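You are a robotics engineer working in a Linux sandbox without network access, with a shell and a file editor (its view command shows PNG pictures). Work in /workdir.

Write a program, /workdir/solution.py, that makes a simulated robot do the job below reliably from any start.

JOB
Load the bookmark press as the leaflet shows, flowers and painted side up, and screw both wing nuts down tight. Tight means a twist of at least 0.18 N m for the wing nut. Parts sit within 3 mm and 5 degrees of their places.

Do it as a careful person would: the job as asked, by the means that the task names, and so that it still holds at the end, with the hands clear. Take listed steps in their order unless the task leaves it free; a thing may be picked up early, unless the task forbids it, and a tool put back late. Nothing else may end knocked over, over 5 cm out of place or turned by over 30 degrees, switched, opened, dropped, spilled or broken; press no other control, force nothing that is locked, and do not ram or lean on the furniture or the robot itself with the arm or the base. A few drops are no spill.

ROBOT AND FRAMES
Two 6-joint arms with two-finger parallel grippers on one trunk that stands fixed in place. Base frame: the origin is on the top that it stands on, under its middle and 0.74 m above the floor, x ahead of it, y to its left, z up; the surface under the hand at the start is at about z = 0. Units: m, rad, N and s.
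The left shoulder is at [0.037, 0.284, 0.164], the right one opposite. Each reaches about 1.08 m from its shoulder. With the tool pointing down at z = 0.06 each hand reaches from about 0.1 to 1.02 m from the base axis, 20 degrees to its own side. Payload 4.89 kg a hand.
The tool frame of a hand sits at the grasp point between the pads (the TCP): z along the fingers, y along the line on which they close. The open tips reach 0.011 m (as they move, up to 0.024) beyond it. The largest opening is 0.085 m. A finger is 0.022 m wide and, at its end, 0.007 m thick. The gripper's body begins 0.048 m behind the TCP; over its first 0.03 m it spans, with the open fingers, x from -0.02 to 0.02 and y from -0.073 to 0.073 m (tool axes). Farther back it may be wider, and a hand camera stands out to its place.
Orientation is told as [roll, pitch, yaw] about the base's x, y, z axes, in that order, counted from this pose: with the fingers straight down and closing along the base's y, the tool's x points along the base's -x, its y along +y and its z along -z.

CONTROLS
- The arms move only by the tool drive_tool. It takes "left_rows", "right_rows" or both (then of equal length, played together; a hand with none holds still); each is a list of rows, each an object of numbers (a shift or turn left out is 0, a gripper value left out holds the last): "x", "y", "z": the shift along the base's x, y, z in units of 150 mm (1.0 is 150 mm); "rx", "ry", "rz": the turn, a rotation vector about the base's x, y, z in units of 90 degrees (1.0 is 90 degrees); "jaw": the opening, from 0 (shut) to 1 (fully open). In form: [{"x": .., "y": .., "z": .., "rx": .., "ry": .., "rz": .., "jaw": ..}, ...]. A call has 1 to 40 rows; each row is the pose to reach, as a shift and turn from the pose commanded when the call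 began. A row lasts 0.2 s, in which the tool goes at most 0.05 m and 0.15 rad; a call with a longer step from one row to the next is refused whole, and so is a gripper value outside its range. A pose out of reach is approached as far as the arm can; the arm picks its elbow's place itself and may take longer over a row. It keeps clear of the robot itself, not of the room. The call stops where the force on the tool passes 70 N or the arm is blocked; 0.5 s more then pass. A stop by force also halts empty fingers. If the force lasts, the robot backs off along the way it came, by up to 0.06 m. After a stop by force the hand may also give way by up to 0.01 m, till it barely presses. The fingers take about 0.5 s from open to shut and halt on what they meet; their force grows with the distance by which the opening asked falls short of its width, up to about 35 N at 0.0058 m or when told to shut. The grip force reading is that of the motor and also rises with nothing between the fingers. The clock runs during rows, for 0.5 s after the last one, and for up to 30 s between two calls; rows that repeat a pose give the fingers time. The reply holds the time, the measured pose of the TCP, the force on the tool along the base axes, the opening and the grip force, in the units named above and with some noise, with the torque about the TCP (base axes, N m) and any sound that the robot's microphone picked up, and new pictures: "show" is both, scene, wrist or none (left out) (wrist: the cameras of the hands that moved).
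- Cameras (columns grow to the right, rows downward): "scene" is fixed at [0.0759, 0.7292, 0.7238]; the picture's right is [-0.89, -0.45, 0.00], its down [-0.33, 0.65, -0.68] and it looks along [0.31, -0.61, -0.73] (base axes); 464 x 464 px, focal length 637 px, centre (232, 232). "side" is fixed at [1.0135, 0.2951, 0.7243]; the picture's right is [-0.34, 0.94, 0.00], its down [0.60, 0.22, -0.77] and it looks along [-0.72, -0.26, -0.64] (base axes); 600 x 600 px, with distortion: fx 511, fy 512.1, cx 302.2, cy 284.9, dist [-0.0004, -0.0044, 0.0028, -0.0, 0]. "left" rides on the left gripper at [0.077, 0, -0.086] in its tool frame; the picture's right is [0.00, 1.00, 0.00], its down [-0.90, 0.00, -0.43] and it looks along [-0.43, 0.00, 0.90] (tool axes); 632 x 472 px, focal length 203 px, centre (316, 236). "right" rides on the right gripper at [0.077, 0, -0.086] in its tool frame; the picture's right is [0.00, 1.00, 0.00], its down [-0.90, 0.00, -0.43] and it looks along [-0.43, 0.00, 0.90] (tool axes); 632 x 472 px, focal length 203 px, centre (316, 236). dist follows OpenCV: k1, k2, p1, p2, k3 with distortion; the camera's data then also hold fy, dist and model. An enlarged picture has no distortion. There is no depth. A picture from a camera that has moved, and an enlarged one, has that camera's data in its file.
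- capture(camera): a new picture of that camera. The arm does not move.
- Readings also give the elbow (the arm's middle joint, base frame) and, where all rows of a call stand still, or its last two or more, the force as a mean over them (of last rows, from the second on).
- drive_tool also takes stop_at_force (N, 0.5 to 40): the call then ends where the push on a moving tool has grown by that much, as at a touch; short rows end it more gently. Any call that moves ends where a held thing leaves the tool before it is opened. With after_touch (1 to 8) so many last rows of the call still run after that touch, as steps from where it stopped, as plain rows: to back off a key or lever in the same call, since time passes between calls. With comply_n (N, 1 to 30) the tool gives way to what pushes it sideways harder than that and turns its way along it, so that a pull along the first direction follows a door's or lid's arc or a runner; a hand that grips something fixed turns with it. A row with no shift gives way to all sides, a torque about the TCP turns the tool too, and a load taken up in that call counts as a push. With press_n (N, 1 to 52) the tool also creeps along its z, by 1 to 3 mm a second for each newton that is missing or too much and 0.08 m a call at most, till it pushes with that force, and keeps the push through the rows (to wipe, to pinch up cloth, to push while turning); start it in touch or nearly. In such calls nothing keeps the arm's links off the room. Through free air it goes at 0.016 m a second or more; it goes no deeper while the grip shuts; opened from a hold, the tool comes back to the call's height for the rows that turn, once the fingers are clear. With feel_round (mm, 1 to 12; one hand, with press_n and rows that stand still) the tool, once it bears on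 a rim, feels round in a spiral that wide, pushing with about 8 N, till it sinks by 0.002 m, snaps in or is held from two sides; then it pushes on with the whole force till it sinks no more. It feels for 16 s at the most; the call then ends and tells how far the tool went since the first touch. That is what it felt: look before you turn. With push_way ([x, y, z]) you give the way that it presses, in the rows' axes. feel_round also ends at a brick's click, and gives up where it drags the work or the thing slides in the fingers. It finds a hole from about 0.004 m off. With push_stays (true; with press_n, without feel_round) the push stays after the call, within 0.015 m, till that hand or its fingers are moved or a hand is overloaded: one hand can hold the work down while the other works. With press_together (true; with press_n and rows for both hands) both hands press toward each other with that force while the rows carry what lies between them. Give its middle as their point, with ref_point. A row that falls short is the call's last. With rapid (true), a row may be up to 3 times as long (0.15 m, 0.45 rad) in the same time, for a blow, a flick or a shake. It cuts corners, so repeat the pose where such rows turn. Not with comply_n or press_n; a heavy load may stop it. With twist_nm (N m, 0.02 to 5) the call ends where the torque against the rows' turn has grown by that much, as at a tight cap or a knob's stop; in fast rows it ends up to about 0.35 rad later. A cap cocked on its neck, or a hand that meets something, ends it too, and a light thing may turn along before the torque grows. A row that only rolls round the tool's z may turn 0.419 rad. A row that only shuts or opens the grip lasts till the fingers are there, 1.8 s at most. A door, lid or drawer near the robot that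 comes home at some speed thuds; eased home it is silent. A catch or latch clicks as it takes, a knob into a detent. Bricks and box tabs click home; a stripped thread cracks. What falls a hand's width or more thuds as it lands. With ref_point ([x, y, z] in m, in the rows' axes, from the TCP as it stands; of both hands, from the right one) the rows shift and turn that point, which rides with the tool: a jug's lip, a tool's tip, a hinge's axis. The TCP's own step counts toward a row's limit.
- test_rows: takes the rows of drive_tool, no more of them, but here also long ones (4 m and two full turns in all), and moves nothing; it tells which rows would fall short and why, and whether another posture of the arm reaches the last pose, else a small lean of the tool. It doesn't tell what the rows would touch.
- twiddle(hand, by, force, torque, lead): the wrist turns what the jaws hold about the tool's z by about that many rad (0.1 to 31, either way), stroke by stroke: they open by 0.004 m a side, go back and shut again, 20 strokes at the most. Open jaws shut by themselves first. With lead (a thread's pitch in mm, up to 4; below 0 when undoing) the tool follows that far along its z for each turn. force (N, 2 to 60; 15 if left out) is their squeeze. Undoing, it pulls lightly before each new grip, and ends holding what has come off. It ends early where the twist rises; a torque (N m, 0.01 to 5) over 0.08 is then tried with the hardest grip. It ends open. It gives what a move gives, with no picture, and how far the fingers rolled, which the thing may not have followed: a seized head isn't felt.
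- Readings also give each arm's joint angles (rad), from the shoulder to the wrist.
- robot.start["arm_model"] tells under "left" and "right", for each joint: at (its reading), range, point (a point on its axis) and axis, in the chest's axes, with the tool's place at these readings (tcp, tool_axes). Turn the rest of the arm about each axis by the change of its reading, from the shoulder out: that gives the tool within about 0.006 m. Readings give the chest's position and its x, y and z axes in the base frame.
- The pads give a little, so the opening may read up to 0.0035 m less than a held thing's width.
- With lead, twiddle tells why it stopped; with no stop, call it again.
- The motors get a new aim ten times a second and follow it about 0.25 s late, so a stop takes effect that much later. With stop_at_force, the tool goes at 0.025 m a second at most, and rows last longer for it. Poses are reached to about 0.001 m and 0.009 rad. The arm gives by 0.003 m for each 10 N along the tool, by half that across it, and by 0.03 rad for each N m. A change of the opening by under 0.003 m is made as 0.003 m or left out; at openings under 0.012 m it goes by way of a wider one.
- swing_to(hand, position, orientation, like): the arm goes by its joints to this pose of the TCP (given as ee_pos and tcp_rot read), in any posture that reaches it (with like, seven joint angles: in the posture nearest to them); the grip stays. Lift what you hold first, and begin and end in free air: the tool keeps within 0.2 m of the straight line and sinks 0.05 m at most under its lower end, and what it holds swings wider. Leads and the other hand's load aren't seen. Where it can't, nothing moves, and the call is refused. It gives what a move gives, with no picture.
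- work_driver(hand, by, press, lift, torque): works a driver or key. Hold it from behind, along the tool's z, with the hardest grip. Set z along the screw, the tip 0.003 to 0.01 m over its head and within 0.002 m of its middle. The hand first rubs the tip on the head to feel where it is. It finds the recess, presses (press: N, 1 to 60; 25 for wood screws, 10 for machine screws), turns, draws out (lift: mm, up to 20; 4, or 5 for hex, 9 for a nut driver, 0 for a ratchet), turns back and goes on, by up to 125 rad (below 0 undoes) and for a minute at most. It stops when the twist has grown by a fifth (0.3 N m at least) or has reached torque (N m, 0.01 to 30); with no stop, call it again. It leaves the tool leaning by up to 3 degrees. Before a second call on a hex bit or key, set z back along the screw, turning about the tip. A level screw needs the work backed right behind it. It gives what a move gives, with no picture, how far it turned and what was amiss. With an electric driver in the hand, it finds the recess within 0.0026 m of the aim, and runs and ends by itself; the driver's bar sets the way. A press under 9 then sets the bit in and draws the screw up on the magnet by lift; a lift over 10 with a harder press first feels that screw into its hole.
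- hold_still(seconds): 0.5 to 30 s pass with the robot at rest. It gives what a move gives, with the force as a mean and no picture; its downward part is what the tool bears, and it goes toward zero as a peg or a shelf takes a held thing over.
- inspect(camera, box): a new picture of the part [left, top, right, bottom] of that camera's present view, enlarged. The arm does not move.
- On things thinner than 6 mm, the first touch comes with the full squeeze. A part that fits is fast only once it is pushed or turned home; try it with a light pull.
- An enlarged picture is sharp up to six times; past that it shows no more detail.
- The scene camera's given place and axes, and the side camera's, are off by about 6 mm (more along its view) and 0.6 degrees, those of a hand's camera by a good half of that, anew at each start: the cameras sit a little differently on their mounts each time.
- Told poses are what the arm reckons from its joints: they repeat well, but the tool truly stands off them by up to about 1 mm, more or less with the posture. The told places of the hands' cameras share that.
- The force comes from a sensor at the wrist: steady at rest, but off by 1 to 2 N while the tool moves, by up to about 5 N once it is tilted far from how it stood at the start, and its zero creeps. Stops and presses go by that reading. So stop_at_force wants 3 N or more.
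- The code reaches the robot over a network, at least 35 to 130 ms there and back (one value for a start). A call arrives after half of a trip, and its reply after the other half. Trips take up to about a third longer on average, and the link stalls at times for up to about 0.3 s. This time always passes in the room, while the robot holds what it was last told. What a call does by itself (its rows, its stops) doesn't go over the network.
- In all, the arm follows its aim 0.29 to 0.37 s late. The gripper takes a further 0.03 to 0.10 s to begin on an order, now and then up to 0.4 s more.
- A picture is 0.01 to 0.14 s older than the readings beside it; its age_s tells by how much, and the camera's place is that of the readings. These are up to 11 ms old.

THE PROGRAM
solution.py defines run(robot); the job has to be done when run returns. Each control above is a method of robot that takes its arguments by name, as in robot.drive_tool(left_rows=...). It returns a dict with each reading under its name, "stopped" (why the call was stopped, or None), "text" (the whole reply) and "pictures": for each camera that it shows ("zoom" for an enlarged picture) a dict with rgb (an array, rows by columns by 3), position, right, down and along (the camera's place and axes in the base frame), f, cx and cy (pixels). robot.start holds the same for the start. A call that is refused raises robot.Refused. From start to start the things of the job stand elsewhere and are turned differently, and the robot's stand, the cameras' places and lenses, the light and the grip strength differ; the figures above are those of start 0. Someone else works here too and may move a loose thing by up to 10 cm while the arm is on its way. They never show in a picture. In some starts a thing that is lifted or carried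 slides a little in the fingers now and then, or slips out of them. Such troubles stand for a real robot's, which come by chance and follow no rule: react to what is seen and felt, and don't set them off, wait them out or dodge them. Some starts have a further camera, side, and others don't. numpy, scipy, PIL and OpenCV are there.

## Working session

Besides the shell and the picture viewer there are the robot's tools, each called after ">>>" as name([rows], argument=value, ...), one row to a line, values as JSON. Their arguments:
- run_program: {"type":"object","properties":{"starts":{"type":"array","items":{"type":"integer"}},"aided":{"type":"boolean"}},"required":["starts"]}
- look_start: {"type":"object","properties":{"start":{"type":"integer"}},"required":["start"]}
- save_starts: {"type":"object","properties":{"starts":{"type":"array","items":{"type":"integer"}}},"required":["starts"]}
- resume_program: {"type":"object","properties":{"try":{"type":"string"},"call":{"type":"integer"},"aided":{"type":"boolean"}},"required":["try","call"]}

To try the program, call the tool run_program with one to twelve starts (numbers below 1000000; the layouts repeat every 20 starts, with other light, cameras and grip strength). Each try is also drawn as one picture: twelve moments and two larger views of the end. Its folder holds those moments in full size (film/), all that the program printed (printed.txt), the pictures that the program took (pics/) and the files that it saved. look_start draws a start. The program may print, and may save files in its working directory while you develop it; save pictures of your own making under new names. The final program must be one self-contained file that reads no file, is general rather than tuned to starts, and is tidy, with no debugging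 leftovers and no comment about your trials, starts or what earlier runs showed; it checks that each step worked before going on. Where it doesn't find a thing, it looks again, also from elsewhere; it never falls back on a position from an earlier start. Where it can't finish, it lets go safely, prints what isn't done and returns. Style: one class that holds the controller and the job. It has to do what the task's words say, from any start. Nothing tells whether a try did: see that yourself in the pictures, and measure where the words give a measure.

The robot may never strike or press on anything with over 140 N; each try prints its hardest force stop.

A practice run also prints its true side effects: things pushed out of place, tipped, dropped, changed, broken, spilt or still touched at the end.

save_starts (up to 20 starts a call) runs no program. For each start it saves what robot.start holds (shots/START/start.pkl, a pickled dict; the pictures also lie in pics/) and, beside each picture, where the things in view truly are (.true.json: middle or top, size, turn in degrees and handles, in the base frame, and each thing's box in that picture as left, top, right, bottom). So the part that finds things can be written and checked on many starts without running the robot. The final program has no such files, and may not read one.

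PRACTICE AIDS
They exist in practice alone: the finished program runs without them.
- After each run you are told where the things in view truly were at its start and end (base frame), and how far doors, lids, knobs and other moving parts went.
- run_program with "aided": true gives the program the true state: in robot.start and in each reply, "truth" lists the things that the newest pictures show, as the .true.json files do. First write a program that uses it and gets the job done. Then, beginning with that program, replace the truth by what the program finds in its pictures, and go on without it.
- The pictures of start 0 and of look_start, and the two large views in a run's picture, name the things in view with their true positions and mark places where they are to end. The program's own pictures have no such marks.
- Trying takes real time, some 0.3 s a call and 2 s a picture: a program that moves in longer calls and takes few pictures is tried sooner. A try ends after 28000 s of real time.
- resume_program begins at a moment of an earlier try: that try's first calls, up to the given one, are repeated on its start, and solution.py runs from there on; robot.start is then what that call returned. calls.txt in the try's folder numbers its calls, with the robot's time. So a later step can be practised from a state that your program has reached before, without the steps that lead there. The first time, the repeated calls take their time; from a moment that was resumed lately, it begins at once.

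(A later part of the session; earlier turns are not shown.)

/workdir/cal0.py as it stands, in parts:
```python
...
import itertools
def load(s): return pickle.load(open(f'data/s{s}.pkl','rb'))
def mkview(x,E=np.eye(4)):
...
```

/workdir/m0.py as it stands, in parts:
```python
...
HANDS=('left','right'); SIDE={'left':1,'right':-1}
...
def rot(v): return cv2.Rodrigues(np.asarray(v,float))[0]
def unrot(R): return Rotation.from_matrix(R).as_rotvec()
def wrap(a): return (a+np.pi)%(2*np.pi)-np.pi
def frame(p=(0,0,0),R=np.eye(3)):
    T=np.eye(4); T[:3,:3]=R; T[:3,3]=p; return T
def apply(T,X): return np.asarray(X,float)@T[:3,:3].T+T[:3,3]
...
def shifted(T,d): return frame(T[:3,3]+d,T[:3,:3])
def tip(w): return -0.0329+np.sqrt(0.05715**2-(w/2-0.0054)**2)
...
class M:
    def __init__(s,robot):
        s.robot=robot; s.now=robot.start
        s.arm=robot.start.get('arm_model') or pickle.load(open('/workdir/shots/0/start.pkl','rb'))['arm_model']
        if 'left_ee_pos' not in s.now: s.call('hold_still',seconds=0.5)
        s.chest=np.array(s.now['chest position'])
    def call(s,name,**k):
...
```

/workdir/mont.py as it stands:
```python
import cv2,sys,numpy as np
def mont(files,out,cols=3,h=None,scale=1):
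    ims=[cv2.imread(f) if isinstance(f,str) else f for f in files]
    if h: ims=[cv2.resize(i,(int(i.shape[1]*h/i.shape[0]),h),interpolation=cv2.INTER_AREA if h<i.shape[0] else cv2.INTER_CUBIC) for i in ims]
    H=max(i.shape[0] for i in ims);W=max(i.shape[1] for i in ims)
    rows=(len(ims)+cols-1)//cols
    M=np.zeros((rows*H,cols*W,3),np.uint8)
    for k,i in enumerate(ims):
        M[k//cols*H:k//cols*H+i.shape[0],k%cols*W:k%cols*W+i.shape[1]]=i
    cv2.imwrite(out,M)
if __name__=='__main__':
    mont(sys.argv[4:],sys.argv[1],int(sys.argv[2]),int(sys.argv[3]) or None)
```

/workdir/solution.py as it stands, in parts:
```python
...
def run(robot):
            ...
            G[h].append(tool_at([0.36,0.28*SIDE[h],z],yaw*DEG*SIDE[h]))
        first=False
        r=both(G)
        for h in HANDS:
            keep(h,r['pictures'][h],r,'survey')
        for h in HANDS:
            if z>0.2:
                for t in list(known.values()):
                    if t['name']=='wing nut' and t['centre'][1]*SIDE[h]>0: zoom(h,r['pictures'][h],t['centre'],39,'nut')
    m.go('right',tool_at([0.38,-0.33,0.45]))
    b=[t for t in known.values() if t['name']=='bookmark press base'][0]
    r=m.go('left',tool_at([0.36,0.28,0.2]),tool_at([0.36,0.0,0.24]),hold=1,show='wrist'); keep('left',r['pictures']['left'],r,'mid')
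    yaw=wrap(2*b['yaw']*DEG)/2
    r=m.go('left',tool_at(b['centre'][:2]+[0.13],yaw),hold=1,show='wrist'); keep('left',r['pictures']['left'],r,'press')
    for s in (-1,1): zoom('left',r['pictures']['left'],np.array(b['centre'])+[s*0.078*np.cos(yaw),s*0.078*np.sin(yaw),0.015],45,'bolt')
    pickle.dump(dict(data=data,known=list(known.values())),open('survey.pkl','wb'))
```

```bash
cd /workdir; cat > vis.py <<'EOF'
from m0 import *
from scipy.optimize import least_squares
inv=np.linalg.inv
def nudge(x): return frame(x[:3],rot(x[3:6]))
def flat(x,y,z,yaw): return frame([x,y,z],rot([0,0,yaw]))
def heading(T): return np.arctan2(T[1,0],T[0,0])
def rectangle(x0,x1,y0,y1): return np.array([[x0,y0],[x1,y0],[x1,y1],[x0,y1]])
def circle(r,x=0.,n=16):
    a=np.arange(n)*2*np.pi/n
    return np.c_[x+r*np.cos(a),r*np.sin(a)]
def prism(outline,low,high,spacing=None,place=np.eye(4),rims=(0,1),hole=False):
    """A convex prism: its bounding planes, and points on its edges as rows of point, tangent, two face normals, smooth."""
    a=np.c_[outline,np.zeros(len(outline))]; d=np.roll(a,-1,0)-a; L=np.linalg.norm(d,axis=1)
    t=d/L[:,None]; up=np.array([0,0,1.]); n=np.cross(t,up)
    planes=np.r_[np.c_[n,-np.sum(n*a,1)],[[0,0,1,-high],[0,0,-1,low]]]@inv(place)
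    rows=[]
    def along(length): k=max(1,round(length/spacing)); return (np.arange(k)+0.5)/k
    for i in range(len(a) if spacing else 0):
        for r in rims:
            face=up if r else -up
            rows+=[[a[i]+u*d[i]+up*(low,high)[r],t[i],face if hole else n[i],face,[0,0,0]] for u in along(L[i])]
        if high>low:
            rows+=[[a[i]+up*(low+u*(high-low)),up,n[i-1],n[i],[n[i-1]@n[i]>0.3]*3] for u in along(high-low)]
    E=np.array(rows,float).reshape(-1,5,3)
    E[:,:4]=E[:,:4]@place[:3,:3].T; E[:,0]+=place[:3,3]
    return dict(solids=[] if hole else [planes],edges=E)
def join(*parts): return dict(solids=[s for p in parts for s in p['solids']],edges=np.concatenate([p['edges'] for p in parts]))
def placed(model,T): return [s@inv(T) for s in model['solids']]
PITCH=0.078; HOLE=0.00375
def sheet_model(thick):
    return join(prism(rectangle(-0.095,0.095,-0.028,0.028),-thick,0,0.005),*[prism(circle(HOLE,x),0,0,0.005,rims=[1],hole=True) for x in (-PITCH,PITCH)])
def gripper_model(w):
    parts=[prism(rectangle(-0.04,0.04,-0.045,0.045),-0.15,-0.068)]
    for s in (-1,1):
        y=lambda a,b: sorted([s*a,s*b])
        parts+=[prism(rectangle(-0.012,0.012,*y(w/2-0.0003,w/2+0.009)),tip(w)-0.04,tip(w)+0.001),
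                prism(rectangle(-0.012,0.012,*y(w/2+0.005,w/2+0.016)),tip(w)-0.04,tip(w)-0.008),
                prism(rectangle(-0.021,0.021,*y(min(w/2,0.01+w/5),w/2+0.034)),-0.09,tip(w)-0.034)]
    return join(*parts)
def hidden(eye,X,solids):
    out=np.zeros(len(X),bool)
    for S in solids:
        a=X@S[:,:3].T+S[:,3]+1e-4; b=S[:,:3]@eye+S[:,3]+1e-4
        t=a/(a-b+1e-15)
        out|=~((a>0)&(b>0)).any(1)&(np.where((a>0)&(b<=0),t,0).max(1)<np.where((a<=0)&(b>0),t,1).min(1))
    return out
def mkview(x,E=np.eye(4)):
    p=x['pic']
    told=frame(p['position'],Rotation.from_matrix(np.array([p['right'],p['down'],p['along']]).T).as_matrix())
    return dict(img=cv2.GaussianBlur(p['rgb'].astype(np.float32),(0,0),0.6 if p['f']<400 else 1.0),rgb=p['rgb'],told=told,T=told@E,f=p['f'],c=np.array([p['cx'],p['cy']])-0.5,tool=x['tool'],jaw=x['jaw'],solids=placed(gripper_model(x['jaw']),x['tool']))
def project(v,X):
    d=(np.asarray(X)-v['T'][:3,3])@v['T'][:3,:3]
    return v['c']+v['f']*d[...,:2]/np.maximum(d[...,2:],1e-4)
def in_sight(v,X,margin=2):
    u=project(v,X)
    return np.all((u>margin)&(u<np.array(v['img'].shape[1::-1])-1-margin),1)&~hidden(v['T'][:3,3],X,v['solids'])
def sample(v,u):
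    u=u.astype(np.float32)
    return cv2.remap(v['img'],u[...,0],u[...,1],cv2.INTER_LINEAR,borderMode=cv2.BORDER_REPLICATE)
def outline(model,pose,eye):
    """Edge points and tangents of the model at this pose that face the eye and that it does not hide itself."""
    E=model['edges']; e=apply(inv(pose),eye)
    a,b=(np.sum(E[:,k]*(e-E[:,0]),1)>0 for k in (2,3))
    E=E[np.where(E[:,4,0]>0,a^b,a|b)]
    E=E[~hidden(e,E[:,0],model['solids'])]
    return apply(pose,E[:,0]),E[:,1]@pose[:3,:3].T
def top_view(v,centre,half,res):
    g=np.arange(-half,half+res/2,res)
    X=np.stack(np.broadcast_arrays(centre[0]+g[None,:],centre[1]+g[:,None],centre[2]),-1)
    k=max(1,int(res*v['f']/np.linalg.norm(v['T'][:3,3]-centre)))
    img=sample(dict(img=cv2.blur(v['img'],(k|1,k|1))),project(v,X))
    C=X[::3,::3]
    ok=cv2.resize(in_sight(v,C.reshape(-1,3)).reshape(C.shape[:2]).astype(np.uint8),img.shape[1::-1],interpolation=cv2.INTER_NEAREST)
    return img,cv2.erode(ok,np.ones((3,3)))>0,X
def search(v,model,guesses,radius,res,keep=5,size=0.11):
    """Slide each guessed pose over a top view and return the best matches of its outline."""
    centre=guesses[0][:3,3]; eye=v['T'][:3,3]; r=int(radius/res); m=int(size/res)+1
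    img,ok,_=top_view(v,centre,(r+m)*res,res)
    img=np.log(cv2.GaussianBlur(img,(0,0),0.7)+12)
    gx,gy=(cv2.Sobel(img,cv2.CV_32F,*k,scale=1/8) for k in ((1,0),(0,1)))
    e=[np.linalg.norm(gx*np.float32(np.cos(a))+gy*np.float32(np.sin(a)),axis=2) for a in np.arange(8)*np.pi/8]
    e=[np.where(ok,cv2.dilate((e[k]-e[k-4])/(e[k]+e[k-4]+0.04),np.ones((2,2))),np.float32(0.1)) for k in range(8)]
    found=[]
    for G in guesses:
        X,T=outline(model,G,eye)
        drop=lambda Y:(eye+(Y-eye)*((centre[2]-eye[2])/(Y[:,2]-eye[2]))[:,None]-centre)[:,:2]/res
        u=drop(X); d=drop(X+1e-4*T)-u
        k=np.round(np.arctan2(d[:,0],-d[:,1])*8/np.pi).astype(int)%8
        u=np.clip(np.round(u+0.5).astype(int)+m,0,2*m)
        S=np.zeros((2*r+1,2*r+1),np.float32)
        for (i,j),n in zip(u,k): S+=e[n][j:j+2*r+1,i:i+2*r+1]
        for j,i in zip(*np.nonzero((S==cv2.dilate(S,np.ones((9,9))))&(S>0.6*S.max()))):
            found.append((S[j,i]/len(u),shifted(G,[(i-r)*res,(j-r)*res,0])))
    found.sort(key=lambda f:-f[0]); best=[]
    for s,G in found:
        if all(np.abs(G[:3,3]-B[:3,3]).max()>6*res or np.trace(G[:3,:3].T@B[:3,:3])<2.9 for _,B in best): best.append((s,G))
        if len(best)==keep: break
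    return best
def edge_offsets(v,X,T,reach):
    """For each edge point: how far off the picture's edge lies (m), how strong it is, and the direction that counts."""
    eye=v['T'][:3,3]; u=project(v,X); t=project(v,X+1e-4*T)-u
    t/=np.linalg.norm(t,axis=1,keepdims=True)+1e-12; n=t[:,::-1]*[-1,1]
    J=np.stack([np.sum((project(v,X+1e-4*k)-u)*n,1) for k in np.eye(3)],1)/1e-4
    px=np.linalg.norm(J,axis=1); R=np.maximum(reach*px,1.2)
    s=np.arange(-np.ceil(R.max())-1.5,np.ceil(R.max())+1.6,0.5)
    P=sum(sample(v,(u+w*t)[:,None]+s[None,:,None]*n[:,None]) for w in (-1,0,1))/3
    g=np.linalg.norm(P[:,2:]-P[:,:-2],axis=2); s=s[2:-2]
    l,c,r=g[:,:-2],g[:,1:-1],g[:,2:]
    power=c/(c+0.025*(P.mean((1,2))[:,None]+40))
    score=np.where((c>=l)&(c>r)&(np.abs(s)<=R[:,None]),power**2*np.exp(-(s/R[:,None])**2),0)
    i=np.arange(len(X)); k=score.argmax(1); l,c,r=l[i,k],c[i,k],r[i,k]
    off=s[k]+np.clip(0.25*(r-l)/(2*c-l-r+1e-9),-0.25,0.25)
    return off/px,np.where(score[i,k]>0,power[i,k],0),J/px[:,None],R/px
def fit(views,model,pose,sigma,reaches=(0.003,0.002,0.0012,0.0008,0.0005,0.0005)):
    """Pull the model onto the pictures' edges. Returns pose, share of the outline that has an edge, share in sight."""
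    start=pose; W=np.diag(1/np.asarray(sigma,float))
    for reach in reaches:
        A=[W]; b=[W@np.r_[start[:3,3]-pose[:3,3],unrot(start[:3,:3]@pose[:3,:3].T)]]; hits=[]; seen=0
        for v in views:
            X,T=outline(model,pose,v['T'][:3,3]); ok=in_sight(v,X)
            seen=max(seen,ok.mean())
            if ok.sum()<8: continue
            off,power,J,R=edge_offsets(v,X[ok],T[ok],reach)
            w=power/np.sqrt(1+(3*off/R)**2)/R
            A.append(np.c_[J,np.cross(X[ok]-pose[:3,3],J)]*w[:,None]); b.append(off*w)
            hits.append(power*np.exp(-(1.5*off/R)**2))
        if not hits: return pose,0.,seen
        x=np.linalg.lstsq(np.vstack(A),np.concatenate(b),rcond=None)[0]
        pose=frame(pose[:3,3]+x[:3],rot(x[3:])@pose[:3,:3])
    return pose,np.concatenate(hits).mean(),seen
def draw(v,model,pose,scale=2,img=None,col=(0,255,0)):
    if img is None: img=cv2.resize(v['rgb'][...,::-1],None,fx=scale,fy=scale,interpolation=cv2.INTER_CUBIC)
    X,T=outline(model,pose,v['T'][:3,3]); ok=in_sight(v,X)
    for u in (project(v,X[ok])+0.5)*scale-0.5: cv2.circle(img,tuple(np.round(u*4).astype(int)),4,col,-1,cv2.LINE_AA,2)
    return img
THICK={'corrugated card':0.004,'pansy blotter':0.005,'daisy blotter':0.005,'painted press board':0.012}
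def load(s): return pickle.load(open(f'data/s{s}.pkl','rb'))
EOF
cat > t2.py <<'EOF'
from vis import *
from mont import mont
D=load(0); h='left'
V=[mkview(x) for x in D['data'] if x['tag'] in('survey','mid','press') and x['hand']==h]
ims=[]
for v in V:
    img=None
    for t in D['known']:
        if t['name'] in THICK and t['centre'][1]>0:
            M=sheet_model(THICK[t['name']]); G=flat(*t['centre'][:2],0.019+THICK[t['name']],t['yaw']*DEG)
            t0=time.time()
            s,P=search(v,M,[G@flat(0,0,0,a*DEG) for a in (-1.5,0,1.5)],0.012,0.0015,1)[0]
            P,sc,seen=fit([v],M,P,[.01,.01,.005,.01,.01,.05])
            print(round(s,2),round(sc,2),round(seen,2),((P[:3,3]-G[:3,3])*1000).round(2),(unrot(P[:3,:3]@G[:3,:3].T)/DEG).round(2),round(time.time()-t0,2))
            img=draw(v,M,P,2,img)
    g=np.stack(np.meshgrid(np.arange(0,632,4),np.arange(0,472,4)),-1).reshape(-1,2)
    X=apply(v['T'],np.c_[(g-v['c'])/v['f'],np.ones(len(g))])
    for u in g[hidden(v['T'][:3,3],X,v['solids'])]: cv2.circle(img,tuple(u*2),1,(0,0,255),-1)
    ims.append(img); print()
mont([ims[0],ims[4]],'v/a3.png',2,700)
EOF
python3 t2.py
```

```text
0.53 0.72 1.0 [ 2.68 -0.14 -3.36] [ 0.01 -0.   -0.25] 0.02
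0.71 0.72 1.0 [ 2.75 -0.24 -2.18] [-0.    0.07 -0.33] 0.02
0.55 0.72 1.0 [ 2.31  0.81 -3.4 ] [-0.06 -0.05 -0.23] 0.02

0.54 0.71 1.0 [-2.3   3.03 -2.4 ] [-0.02  0.1  -0.04] 0.02
0.66 0.7 1.0 [-2.2   2.34 -3.29] [-0.04  0.   -0.27] 0.02
0.55 0.68 1.0 [-2.65  3.75 -3.38] [-0.12  0.06 -0.27] 0.02

0.57 0.69 1.0 [-1.6  -3.8  -2.29] [-0.06 -0.01 -0.21] 0.02
0.74 0.87 1.0 [-1.48 -3.38 -2.98] [-0.    0.03 -0.19] 0.02
0.56 0.77 1.0 [-1.91 -2.97 -3.3 ] [ 0.02  0.   -0.21] 0.02

0.53 0.66 0.85 [-2.2  -3.82 -2.67] [ 0.04 -0.04 -0.31] 0.02
0.67 0.68 0.88 [-2.07 -3.88 -2.22] [ 0.19 -0.12 -0.23] 0.02
0.58 0.78 1.0 [-2.61 -3.46 -2.64] [ 0.11  0.05 -0.21] 0.02

0.55 0.74 1.0 [ 3.04 -0.45 -3.1 ] [ 0.01 -0.05 -0.23] 0.02
0.54 0.88 0.74 [ 3.19 -0.27 -2.63] [-0.03  0.1  -0.45] 0.02
0.57 0.68 1.0 [ 2.74  0.31 -3.06] [-0.09 -0.08 -0.33] 0.02

0.57 0.75 0.98 [-1.89  3.57 -2.54] [-0.08  0.33 -0.17] 0.02
0.47 0.85 0.66 [-2.47  4.05 -3.81] [-0.18  0.03 -0.32] 0.02
0.54 0.73 0.93 [-2.46  3.76 -2.74] [-0.17  0.1  -0.21] 0.02

0.59 0.69 1.0 [ 2.15  0.41 -2.13] [-0.04  0.03 -0.57] 0.02
0.53 0.85 0.78 [ 2.45  0.44 -1.64] [-0.06  0.07 -0.64] 0.02
0.56 0.68 1.0 [ 1.89  1.02 -1.98] [ 0.06  0.07 -0.54] 0.02

0.39 0.77 0.58 [ 3.02  1.13 -2.22] [-0.03  0.06 -0.37] 0.02
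0.32 0.85 0.41 [ 2.85 -0.5  -1.55] [-0.13 -0.02 -1.16] 0.02
0.37 0.81 0.5 [ 2.67  1.16 -1.92] [-0.06  0.1  -0.41] 0.02
```

View /workdir/v/a3.png

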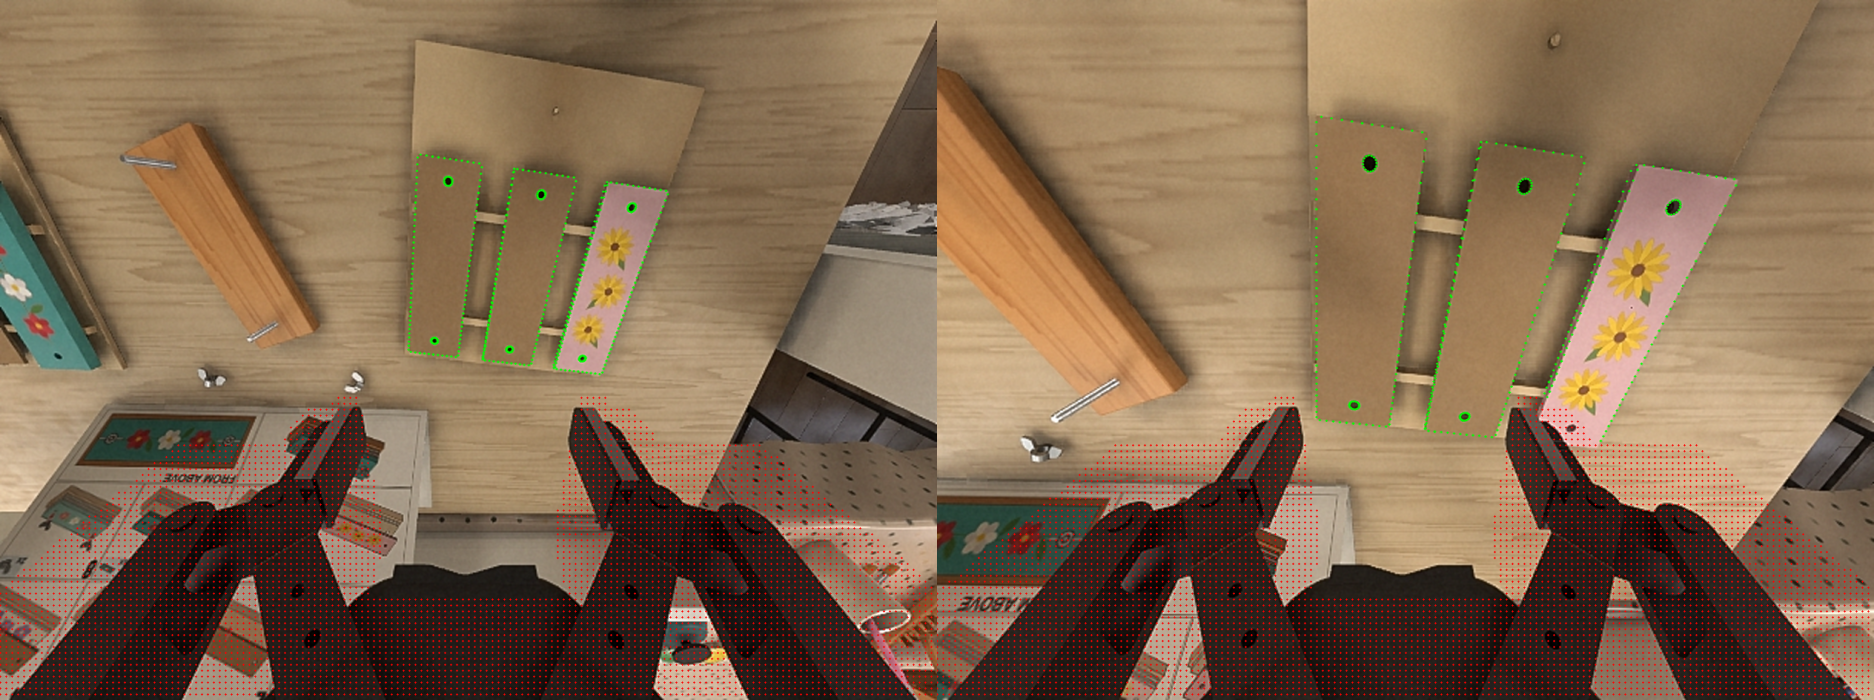

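```bash
cd /workdir; sed -i 's/prism(rectangle(-0.04,0.04,-0.045,0.045),-0.15,-0.068)/prism(rectangle(-0.04,0.04,-0.045,0.045),-0.15,-0.064)/; s/prism(rectangle(-0.021,0.021,\*y(min(w\/2,0.01+w\/5),w\/2+0.034)),-0.09,tip(w)-0.034)/prism(rectangle(-0.02,0.02,*y(min(w\/2,0.01+w\/5),w\/2+0.03)),-0.09,tip(w)-0.04)/' vis.py; cat > cal1.py <<'EOF'
from vis import *
def calibrate(V,sheets,verbose=False):
    x=np.zeros(6); poses=[P for M,P in sheets]
    for rnd in range(2):
        obs=[]
        for iv,v in enumerate(V):
            v['T']=v['told']@nudge(x)
            for k,(M,_) in enumerate(sheets):
                P=poses[k]
                if rnd==0:
                    f=search(v,M,[P@flat(0,0,0,a*DEG) for a in (-1.5,0,1.5)],0.015,0.0015,1)
                    if not f: continue
                    P=f[0][1]
                P,sc,seen=fit([v],M,P,[.01,.01,.005,.01,.01,.05],*([] if rnd==0 else [(0.001,0.0006,0.0004)]))
                if sc<0.5 or seen<0.55: continue
                X,T=outline(M,P,v['T'][:3,3]); ok=in_sight(v,X); X=X[ok];T=T[ok]
                off,power,J,R=edge_offsets(v,X,T,0.0004)
                g=power>0.4
                Y=apply(inv(v['T']),X[g]+J[g]*off[g,None])
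                obs.append((v['told'],k,apply(inv(P),X[g]),Y,J[g]@v['T'][:3,:3],power[g],iv))
        def misses(z):
            return [w*np.sum((apply(inv(told@nudge(z))@shifted(poses[k]@flat(0,0,0,z[8+3*k]),[z[6+3*k],z[7+3*k],0]),X)-Y)*J,1) for told,k,X,Y,J,w,_ in obs]
        z=least_squares(lambda z:np.concatenate(misses(z)+[z*0.05])*1000,np.r_[x,np.zeros(3*len(sheets))],loss='soft_l1',f_scale=0.3,x_scale=0.001).x
        if verbose: print(rnd,len(obs),(z[:6]*1000).round(2),'mad',np.median(np.abs(np.concatenate(misses(z))*1000)).round(3))
        x=z[:6]; poses=[shifted(P@flat(0,0,0,z[8+3*k]),[z[6+3*k],z[7+3*k],0]) for k,P in enumerate(poses)]
    for v in V: v['T']=v['told']@nudge(x)
    return x,poses
def true_sheets(D,h): return [(sheet_model(THICK[t['name']]),flat(*t['centre'][:2],0.019+THICK[t['name']],t['yaw']*DEG)) for t in D['known'] if t['name'] in THICK and t['centre'][1]*SIDE[h]>0]
if __name__=='__main__':
  out={}
  for s in range(20):
    D=load(s)
    for h in HANDS:
        V=[mkview(x) for x in D['data'] if x['tag'] in('survey','mid','press') and x['hand']==h]
        S=true_sheets(D,h); t=time.time()
        x,poses=calibrate(V,S); out[s,h]=x
        E=np.array([[ (lambda r:(r[0][:3,3]-P[:3,3])*1000 if r[2]>0.7 else [np.nan]*3)(fit([v],M,P,[.01,.01,.005,.003,.003,.05],(0.001,0.0006,0.0004))) for (M,_),P in zip(S,poses)] for v in V])
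        if s<6 or h=='left': print(s,h,(x*1000).round(1),'vs truth',np.mean([(P[:2,3]-G[:2,3])*1000 for P,(M,G) in zip(poses,S)],0).round(1),'rms',np.sqrt(np.nanmean(E**2,(0,1))).round(2),round(time.time()-t,1))
        if s==0: print(np.nanmean(E,1).round(2))
  pickle.dump(out,open('data/cal.pkl','wb'))
EOF
python3 cal1.py 2>&1 | grep -v Warn
```

```text
  if s==0: print(np.nanmean(E,1).round(2))
0 left [ 0.9 -3.4 -4.2 -5.  -3.7 -0.6] vs truth [-0.8 -0. ] rms [0.13 0.4  0.53] 0.8
[[ 0.17 -0.06 -0.53]
 [-0.07  0.13 -0.43]
 [-0.02  0.01 -0.52]
 [-0.02  0.03  0.18]
 [-0.    0.06 -0.32]
 [-0.02 -0.18  0.2 ]
 [ 0.16  0.81 -0.74]
 [  nan   nan   nan]]
0 right [-3.9 -1.5 -3.7 -0.   3.4 -6.5] vs truth [-0.5  0.5] rms [0.18 0.23 0.51] 0.6
[[-0.31  0.06 -0.28]
 [ 0.04 -0.05 -0.16]
 [-0.13  0.27 -0.42]
 [-0.02  0.07  0.16]
 [ 0.11  0.12 -0.22]
 [ 0.22  0.14  0.13]]
1 left [-0.2  2.1 -8.5 -2.7 -1.  -1.3] vs truth [0.3 0.7] rms [0.13 0.33 0.49] 0.7
1 right [ 0.6 -5.3 -2.7  2.  -3.3 -9.9] vs truth [-0.1 -0. ] rms [0.18 0.3  0.62] 0.6
2 left [-0.3 -0.  -3.4 -2.6 -0.5 -4.5] vs truth [ 0.6 -0.2] rms [0.2  0.59 0.51] 0.7
2 right [ 0.5  2.6  2.1 -5.7 -2.4 -0.7] vs truth [ 0.3 -0.9] rms [0.18 0.31 1.01] 0.6
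3 left [-0.6  0.7 -2.9  1.5 -3.6  2.1] vs truth [-1.3  0.3] rms [0.24 0.48 0.54] 0.7
3 right [2.2 0.4 9.  0.1 0.2 4.4] vs truth [-0.2  1.5] rms [0.24 0.31 0.44] 0.6
4 left [2.  0.5 3.5 2.9 6.2 1.2] vs truth [ 0.7 -0.4] rms [0.16 0.4  0.66] 0.8
4 right [-1.3 -0.2  6.9  2.7  4.6 -0.9] vs truth [-0.2 -1.1] rms [0.17 0.4  0.97] 0.6
5 left [ 1.9  1.   4.3  1.3  2.4 -4.8] vs truth [-0.4 -0.2] rms [0.15 0.38 0.6 ] 0.7
5 right [-0.8  1.6  1.2  1.7 -0.4 -2.1] vs truth [-0.8  0.3] rms [0.13 0.31 0.76] 0.6
6 left [ 0.9  5.   4.2  0.5 -0.4  7.8] vs truth [-0.  -0.3] rms [0.13 0.17 0.33] 0.7
7 left [ 0.6 -4.   4.4  9.  -3.9 -5.1] vs truth [-0.1 -0.1] rms [0.14 0.26 0.49] 0.7
8 left [-2.2 -3.   0.7  1.7 -2.   2.3] vs truth [-0.4 -0.6] rms [0.26 0.44 0.51] 0.8
9 left [ 1.3  4.1 -0.9  4.1  0.9 -2.9] vs truth [-1.   0.2] rms [0.23 0.62 0.65] 0.7
10 left [-0.2  2.5  4.3 -0.3 -2.5 -2.6] vs truth [-0.4 -0.2] rms [0.21 0.37 0.56] 0.8
11 left [ 0.7 -0.5  0.5  2.6  3.9 -2.6] vs truth [-0.4 -0.1] rms [0.08 0.21 0.28] 0.7
12 left [ 1.3  4.4  2.5 -1.4  7.7  2.6] vs truth [0.2 0.1] rms [0.12 0.36 0.5 ] 0.8
13 left [ 1.3  0.8 -2.   6.  -5.9 -2.1] vs truth [-0.4 -0.2] rms [0.18 0.32 0.57] 0.7
14 left [-0.3  1.2 -4.9 -9.6 -3.2 -3.4] vs truth [-0.9 -0.8] rms [0.18 0.49 0.73] 0.8
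15 left [ 0.5 -0.4  1.5 -4.  -0.1 -6.2] vs truth [-0.7  0.3] rms [0.11 0.35 0.73] 0.8
16 left [ 0.2 -3.1 -0.5  1.6 -1.1 -3.6] vs truth [ 0.8 -0.2] rms [0.26 0.38 0.49] 0.8
17 left [ 0.1 -0.5  1.4 -4.5 -0.1 -1.3] vs truth [0.5 1.3] rms [0.19 0.34 0.46] 0.7
18 left [ 0.7 -0.1  5.4  6.7 -0.8  6. ] vs truth [-0.8 -0.2] rms [0.13 0.36 0.46] 0.8
19 left [ 1.8 -3.1 -4.5  3.3 -6.5  0.4] vs truth [-0.1 -0.3] rms [0.14 0.37 0.74] 0.8
```

```bash
cd /workdir; cat > t3.py <<'EOF'
from vis import *
from mont import mont
import vis
CAL=pickle.load(open('data/cal.pkl','rb'))
box=prism(rectangle(-0.1,0.1,-0.035,0.035),0,0.02,0.005)
def bolt(x,r=0.003): return join(prism(circle(r,x),0.02,0.0622,0.002,rims=[]),prism(circle(0.0022,x),0.0622,0.063,0.002,rims=[1]))
press=join(box,bolt(-0.078),bolt(0.078))
ims=[]
for s in range(0,20,2):
    D=load(s); E=nudge(CAL[s,'left'])
    V=[mkview(x,E) for x in D['data'] if x['tag'] in('press','bolt')]
    b=[t for t in D['known'] if t['name']=='bookmark press base'][0]
    G=flat(*b['centre'][:2],0,wrap(2*b['yaw']*DEG)/2)
    P,sc,seen=fit(V,press,G,[.01,.01,.002,.002,.002,.05])
    o=[]
    for x,v in zip((-0.078,0.078),V[1:]):
        Q,s2,_=fit([v],bolt(0),P@flat(x,0,0,0),[.01,.01,1e-5,1e-5,1e-5,1e-5],(0.001,0.0006,0.0004,0.0003))
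        o.append(apply(inv(P),Q[:3,3])[:2]*1000)
        if s<6: ims.append(draw(v,press,P,1))
    print(s,round(sc,2),((P[:3,3]-G[:3,3])*1000).round(1),np.round(o,2).tolist())
mont(ims,'v/a3.png',3)
# sheet dims from low views
for s in range(0,20,4):
  D=load(s)
  for h in HANDS:
    E=nudge(CAL[s,h]); V=[mkview(x,E) for x in D['data'] if x['tag']=='survey' and x['hand']==h]
    out=[]
    for t in D['known']:
        if t['name'] in THICK and t['centre'][1]*SIDE[h]>0:
            G=flat(*t['centre'][:2],0.019+THICK[t['name']],t['yaw']*DEG)
            P=fit(V,sheet_model(THICK[t['name']]),G,[.01,.01,1e-5,1e-5,1e-5,.05])[0]
            H=[fit(V,prism(circle(0.00375),0,0,0.005,rims=[1],hole=True),P@flat(x,0,0,0),[.01,.01,1e-5,1e-5,1e-5,1e-5],(0.001,0.0006,0.0006))[0] for x in (-0.078,0.078)]
            X,T=outline(prism(circle(0.00375),0,0,0.005,rims=[1],hole=True),H[0],V[4]['T'][:3,3]); off,pw,J,R=edge_offsets(V[4],X,T,0.001)
            out.append((t['name'][:4],round(np.linalg.norm(H[0][:3,3]-H[1][:3,3])*1000,2),round(np.median(np.linalg.norm(X+J*off[:,None]-H[0][:3,3],axis=1))*2000,2)))
    print(s,h,[(a,float(b),float(c)) for a,b,c in out])
EOF
python3 t3.py
```

```text
0 0.68 [-1.2  0.3 -1.3] [[-78.05, -0.01], [79.1, 0.05]]
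2 0.63 [ 0.8 -0.3 -1.1] [[-78.13, -0.15], [78.85, 0.01]]
4 0.63 [ 0.9 -0.2 -0.7] [[-78.01, 0.02], [78.98, 0.02]]
6 0.62 [ 0.1 -0.2 -1.1] [[-77.98, 0.0], [79.0, 0.03]]
8 0.65 [-0.4 -0.9 -1.2] [[-78.19, 0.02], [78.88, 0.06]]
10 0.62 [-0.5  0.3 -0.9] [[-77.89, 0.05], [79.13, 0.0]]
12 0.6 [ 0.2 -0.1 -0.7] [[-78.01, -0.0], [79.08, 0.05]]
14 0.62 [-1.2 -0.4 -1.3] [[-78.04, -0.14], [79.0, 0.02]]
16 0.59 [ 0.6 -0.4 -0.9] [[-78.12, -0.1], [78.83, -0.02]]
18 0.64 [-0.8  0.6 -1.2] [[-78.02, 0.04], [78.97, 0.01]]
0 left [('corr', 156.22, 7.25), ('dais', 156.15, 7.4), ('corr', 156.18, 7.2)]
0 right [('pans', 156.31, 7.18), ('corr', 156.4, 6.94), ('pain', 156.37, 7.35)]
4 left [('corr', 156.54, 6.7), ('dais', 156.33, 7.26), ('corr', 156.5, 6.79)]
4 right [('pans', 156.35, 5.93), ('corr', 156.27, 6.39), ('pain', 156.16, 6.8)]
8 left [('corr', 156.04, 7.55), ('dais', 156.2, 7.37), ('corr', 156.16, 7.4)]
8 right [('pans', 155.97, 7.22), ('corr', 156.44, 7.11), ('pain', 156.3, 7.08)]
12 left [('corr', 156.39, 7.01), ('dais', 156.26, 7.36), ('corr', 156.35, 7.23)]
12 right [('pans', 156.48, 6.46), ('corr', 156.23, 6.49), ('pain', 155.99, 7.02)]
16 left [('corr', 156.19, 7.0), ('dais', 156.09, 7.22), ('corr', 156.24, 7.27)]
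16 right [('pans', 156.23, 6.54), ('corr', 156.89, 7.45), ('pain', 156.08, 7.72)]
```

View /workdir/v/a3.png

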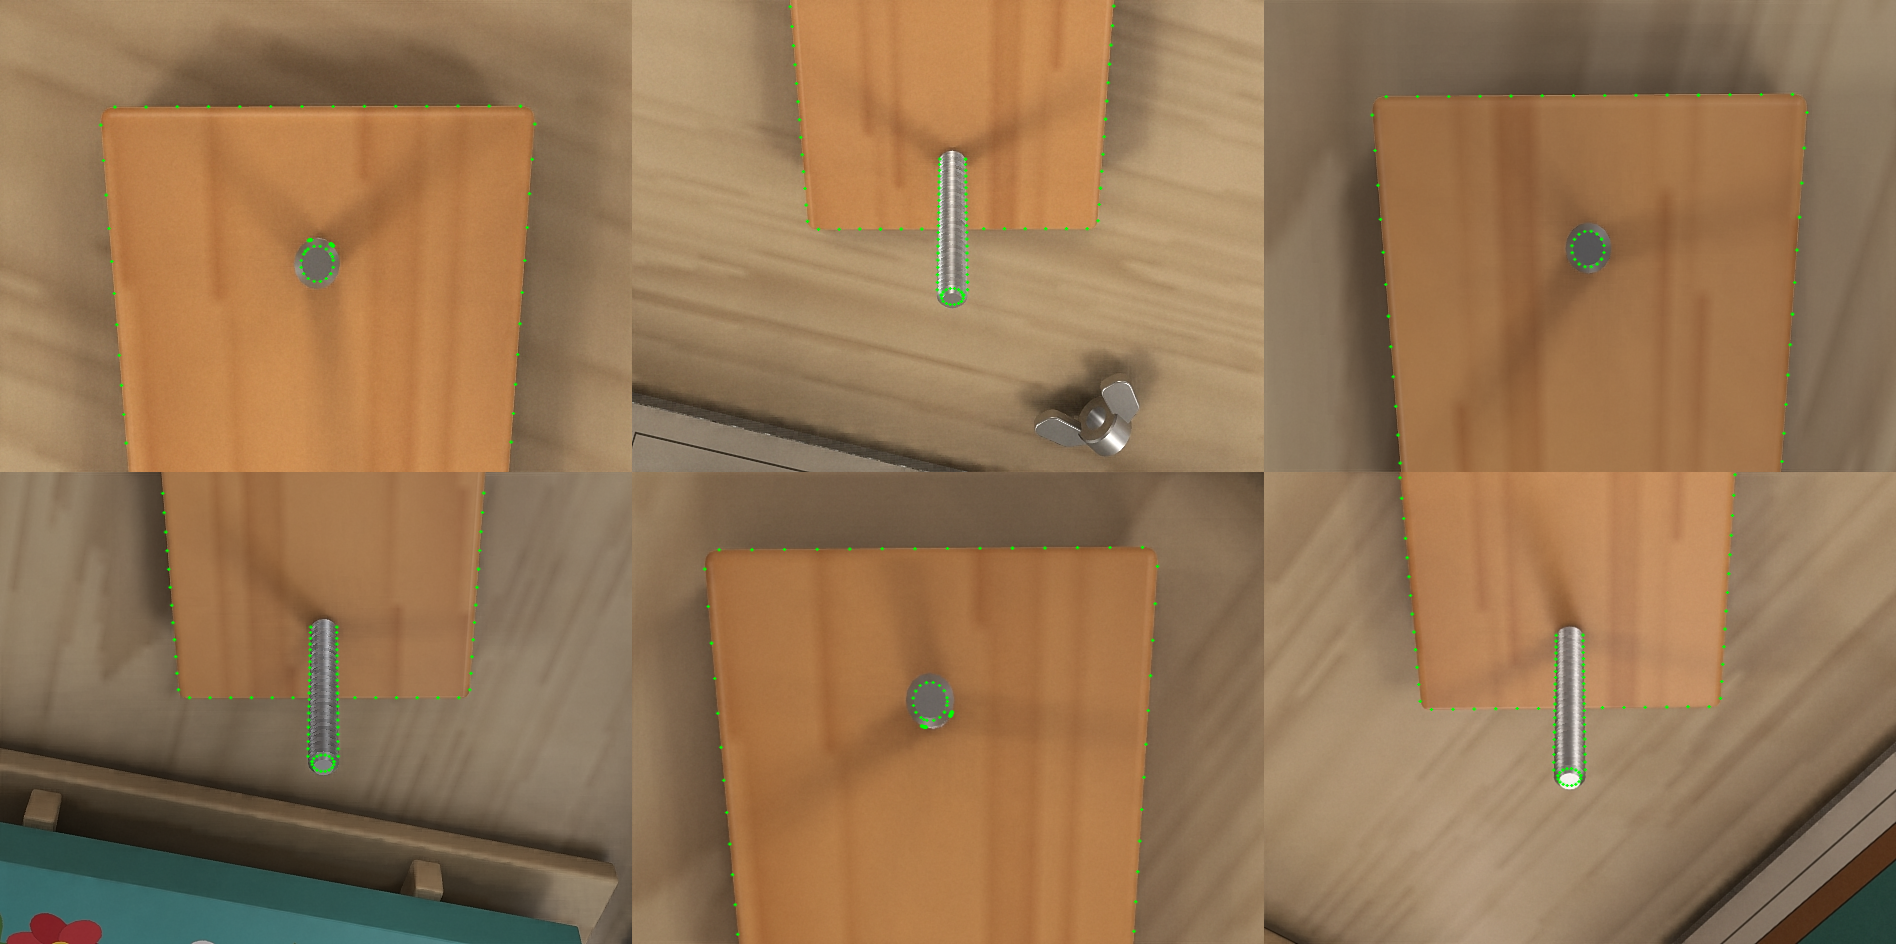

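```bash
cd /workdir; cat > t4.py <<'EOF'
from vis import *
from mont import mont
import json
CAL=pickle.load(open('data/cal.pkl','rb'))
def old(f,E):
    p=json.load(open(f+'.json')); p['rgb']=cv2.imread(f+'.png')[...,::-1].copy()
    return mkview(dict(pic=p,tool=frame([0,0,5]),jaw=0.08),E)
def rect(v,F,half=0.02,res=0.00005):
    g=np.arange(-half,half,res)
    X=apply(F,np.stack(np.broadcast_arrays(g[None,:],-g[:,None],0),-1))
    im=sample(v,project(v,X))[...,::-1].astype(np.uint8).copy()
    for k in range(-20,21,2):
        c=int((k/1000+half)/res); col=(255,0,0) if k%10==0 else (0,0,255)
        for j in range(-20,21,2): cv2.circle(im,(c,int((j/1000+half)/res)),1 if (k%10 or j%10) else 3,col,-1)
    return im
if __name__=='__main__':
  E=nudge(CAL[0,'left'])
  ims=[rect(old('runs/002_start0/pics/015_zoom',E),flat(0.48,0.139,0.0085,(-33+180)*DEG)),rect(old('runs/002_start0/pics/019_zoom',E),flat(0.472,-0.039,0.0085,(-117+180)*DEG))]
  mont(ims,'v/a3.png',2)
EOF
python3 t4.py
```

```text
(no output)
```

View /workdir/v/a3.png

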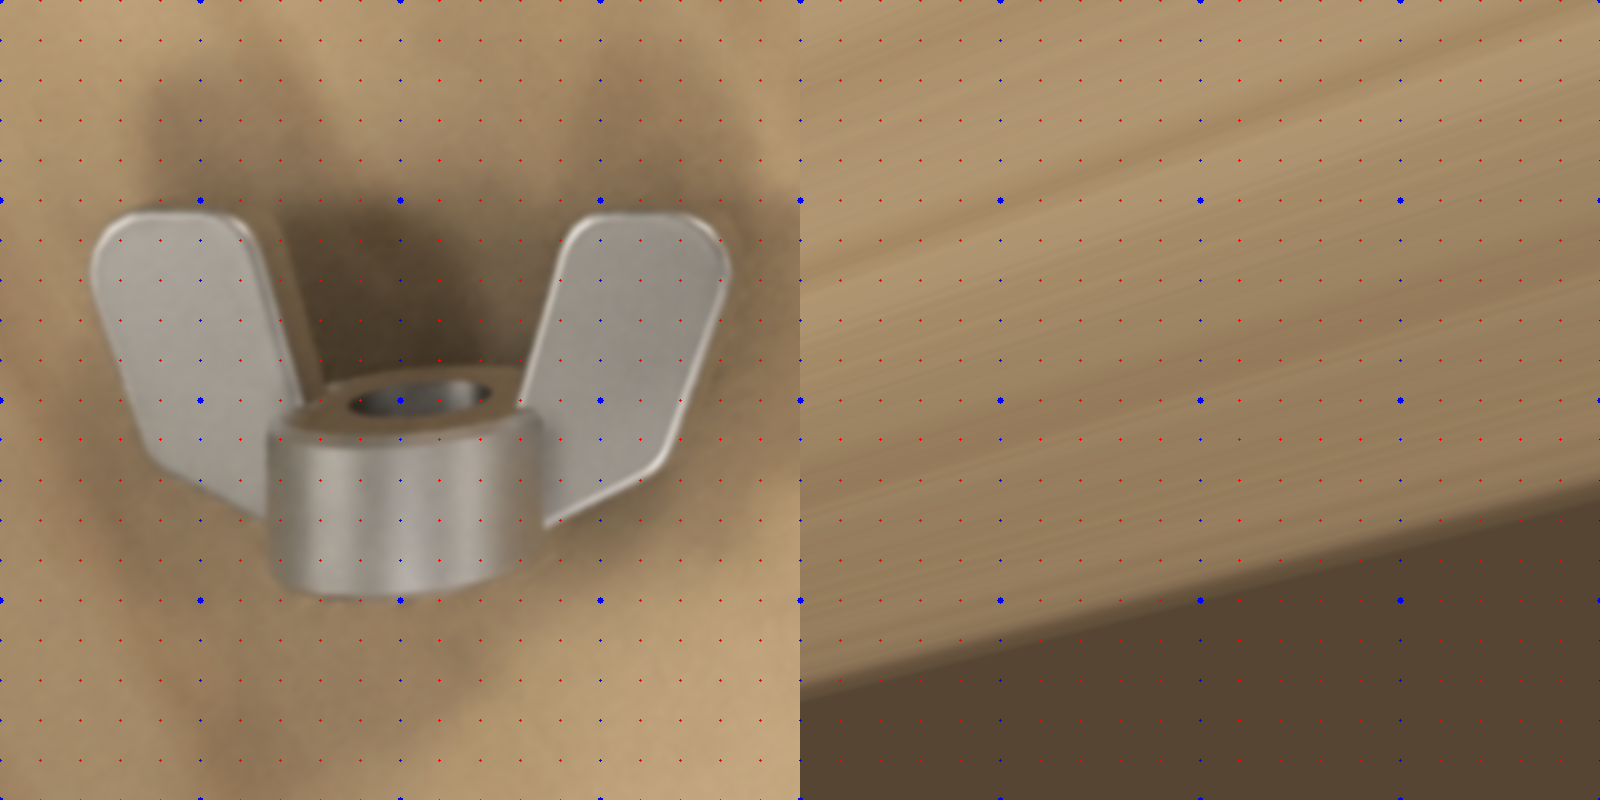

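```bash
cd /workdir; cat > nut.py <<'EOF'
from vis import *
WING=np.array([(4.5,1.3),(12.2,4.8),(12.9,5.8),(16,14.4),(15.9,15.7),(15.1,17.2),(13.8,18),(9.3,18),(8.2,17.4),(7.5,16.2),(4.5,5.6)])/1000-[0,0.009]
def nut_model():
    side=frame(R=rot([np.pi/2,0,0]))
    return join(prism(circle(0.0068,n=24),-0.0089,-0.001,0.0016),prism(circle(0.0035),-0.001,-0.001,0.002,rims=[1],hole=True),
                prism(circle(0.0035),-0.0089,-0.0089,0.002,rims=[0],hole=True),
                *[prism(WING,-0.0012,0.0012,0.0016,flat(0,0,0,a)@side) for a in (0,np.pi)])
NUT=nut_model()
def nut_guesses(p):
    G=[]
    for tilt,roll in ((90,0),(90,18),(90,-18),(60,0),(115,0),(0,0)):
        for yaw in range(0,360 if tilt else 180,12):
            G.append(frame(p,rot([0,0,yaw*DEG])@rot([tilt*DEG,0,0])@rot([0,0,roll*DEG])))
    return G
def locate_nut(v,p,radius=0.01,keep=8):
    F=search(v,NUT,nut_guesses(p),radius,0.0006,keep,0.024)
    R=[fit([v],NUT,G,[.005,.005,.005,.2,.2,.2],(0.0015,0.001,0.0007,0.0005,0.0004,0.0004)) for s,G in F]
    o=np.argsort([-r[1] for r in R])
    return [R[i]+(F[i][0],i) for i in o]
def describe(P):
    a=P[:3,2]; x=P[:3,0]
    tilt=np.arccos(a[2])/DEG
    yaw=np.arctan2(a[1],a[0])/DEG+90 if tilt>30 else np.arctan2(x[1],x[0])/DEG
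    return yaw,tilt,np.arcsin(x[2])/DEG
EOF
cat > t5.py <<'EOF'
from nut import *
from mont import mont
CAL=pickle.load(open('data/cal.pkl','rb'))
ims=[];bad=[];rows=[]
for s in range(20):
    D=load(s)
    N=[t for t in D['known'] if t['name']=='wing nut']
    for x in D['data']:
        if x['tag']!='nut': continue
        v=mkview(x,nudge(CAL[s,x['hand']]))
        t=min(N,key=lambda t:np.linalg.norm(project(v,t['centre'])-[316,236]))
        c=np.array(t['centre'])
        if not in_sight(v,c[None],30)[0]: continue
        t0=time.time()
        eye=v['T'][:3,3]; p=eye+(c-eye)*(eye[2]-0.011)/(eye[2]-c[2])+[0.003,-0.002,0]
        R=locate_nut(v,p); P,sc,seen,s0,i=R[0]
        yaw,tilt,roll=describe(P); e=(P[:3,3]-c)*1000; ey=wrap((yaw-t['yaw'])*DEG)/DEG
        rows.append([*e,ey,tilt-t['tilt'],sc,s0,i,time.time()-t0])
        u=project(v,c).astype(int); im=draw(v,NUT,P,2); u=np.clip(u*2,180,[1264-180,944-180]); im=im[u[1]-180:u[1]+180,u[0]-180:u[0]+180].copy()
        cv2.putText(im,f'{s} {sc:.2f} {s0:.2f} {seen:.1f}',(5,20),0,0.7,(0,0,255),2)
        if np.abs(e).max()>4 or abs(ey)>8 or abs(tilt-t['tilt'])>10: bad.append(im); print(s,np.round(rows[-1],2),round(roll))
        else: ims.append(im)
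rows=np.array(rows); print(len(rows),'median abs',np.median(np.abs(rows),0).round(2),'mean',np.median(rows,0).round(2),'min sc',np.sort(rows[:,5])[:12].round(2))
mont((bad[:12]+ims[::7])[:18],'v/a3.png',6,300)
EOF
python3 t5.py
```

```text
2 [ 1.33 -2.76  4.24 -0.44 -1.76  0.48  0.38  3.    0.16] 10
3 [-3.88 -0.02 -7.54 -3.42 -1.62  0.56  0.52  0.    0.17] -18
3 [-4.    4.6  -6.62 -1.22 -0.39  0.48  0.46  0.    0.16] -11
3 [-3.96  1.27 -4.79 -1.13 -0.04  0.5   0.5   0.    0.16] -2
3 [-5.45 -1.05 -5.37 -0.95 -1.21  0.46  0.55  0.    0.15] 0
5 [-1.37  1.11 -0.27 19.48  5.    0.39  0.35  1.    0.16] -5
5 [-0.98  1.37  0.4  23.04  1.88  0.36  0.36  4.    0.16] -6
5 [  -6.42    3.97   -1.14 -131.11   60.66    0.29    0.36    0.      0.15] -3
8 [-5.87 -2.47 -4.88 -0.18 -1.98  0.46  0.52  0.    0.15] 1
8 [-4.33  0.63 -2.66 -1.2  -1.4   0.59  0.56  0.    0.16] -1
11 [-1.99 -1.26 -5.83 -1.14 -0.24  0.59  0.48  1.    0.16] -3
11 [-3.7  -2.29 -5.12 -1.3   0.22  0.5   0.53  0.    0.16] -2
11 [-3.82  0.19 -5.78 -3.12 -1.2   0.49  0.5   0.    0.16] 10
12 [-0.95 -0.22  2.16 -2.55 17.43  0.41  0.47  2.    0.16] -2
12 [ 2.6  -1.09  4.    0.81 -1.25  0.48  0.53  0.    0.16] 0
13 [-1.73  0.02 -4.51 -0.63 -0.53  0.57  0.52  0.    0.17] -7
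13 [-3.48  0.99 -6.01  0.33  0.71  0.46  0.5   0.    0.16] -7
14 [-2.92  1.49 -5.23 -1.48 -0.1   0.53  0.54  0.    0.16] -2
14 [-4.59  2.86 -4.77  2.23 -3.5   0.37  0.45  0.    0.16] 1
14 [-5.06  0.5  -5.35 -1.97  0.12  0.54  0.56  0.    0.16] -2
15 [-2.46 -0.13 -4.55 -0.46 -1.84  0.53  0.55  0.    0.16] 0
15 [-3.53  1.87 -5.68 -0.25 -0.97  0.44  0.52  0.    0.16] -2
16 [-1.18  0.63 -5.1  -0.15 -0.67  0.54  0.55  0.    0.16] 0
16 [-10.24 -10.48  -4.26   2.54  -0.99   0.6    0.54   0.     0.16] -1
17 [ 2.19  4.75  3.64  0.77 -0.66  0.52  0.46  0.    0.15] 1
18 [ 3.73  6.14  1.71 -1.22  0.56  0.62  0.57  0.    0.16] 0
19 [-2.13  2.99  4.11 -0.46 -0.03  0.55  0.54  0.    0.16] -1
101 median abs [1.47 1.09 2.87 0.7  0.86 0.52 0.54 0.   0.16] mean [-0.62  0.16  2.03 -0.32 -0.6   0.52  0.54  0.    0.16] min sc [0.29 0.36 0.36 0.37 0.39 0.39 0.41 0.42 0.43 0.44 0.44 0.45]
```

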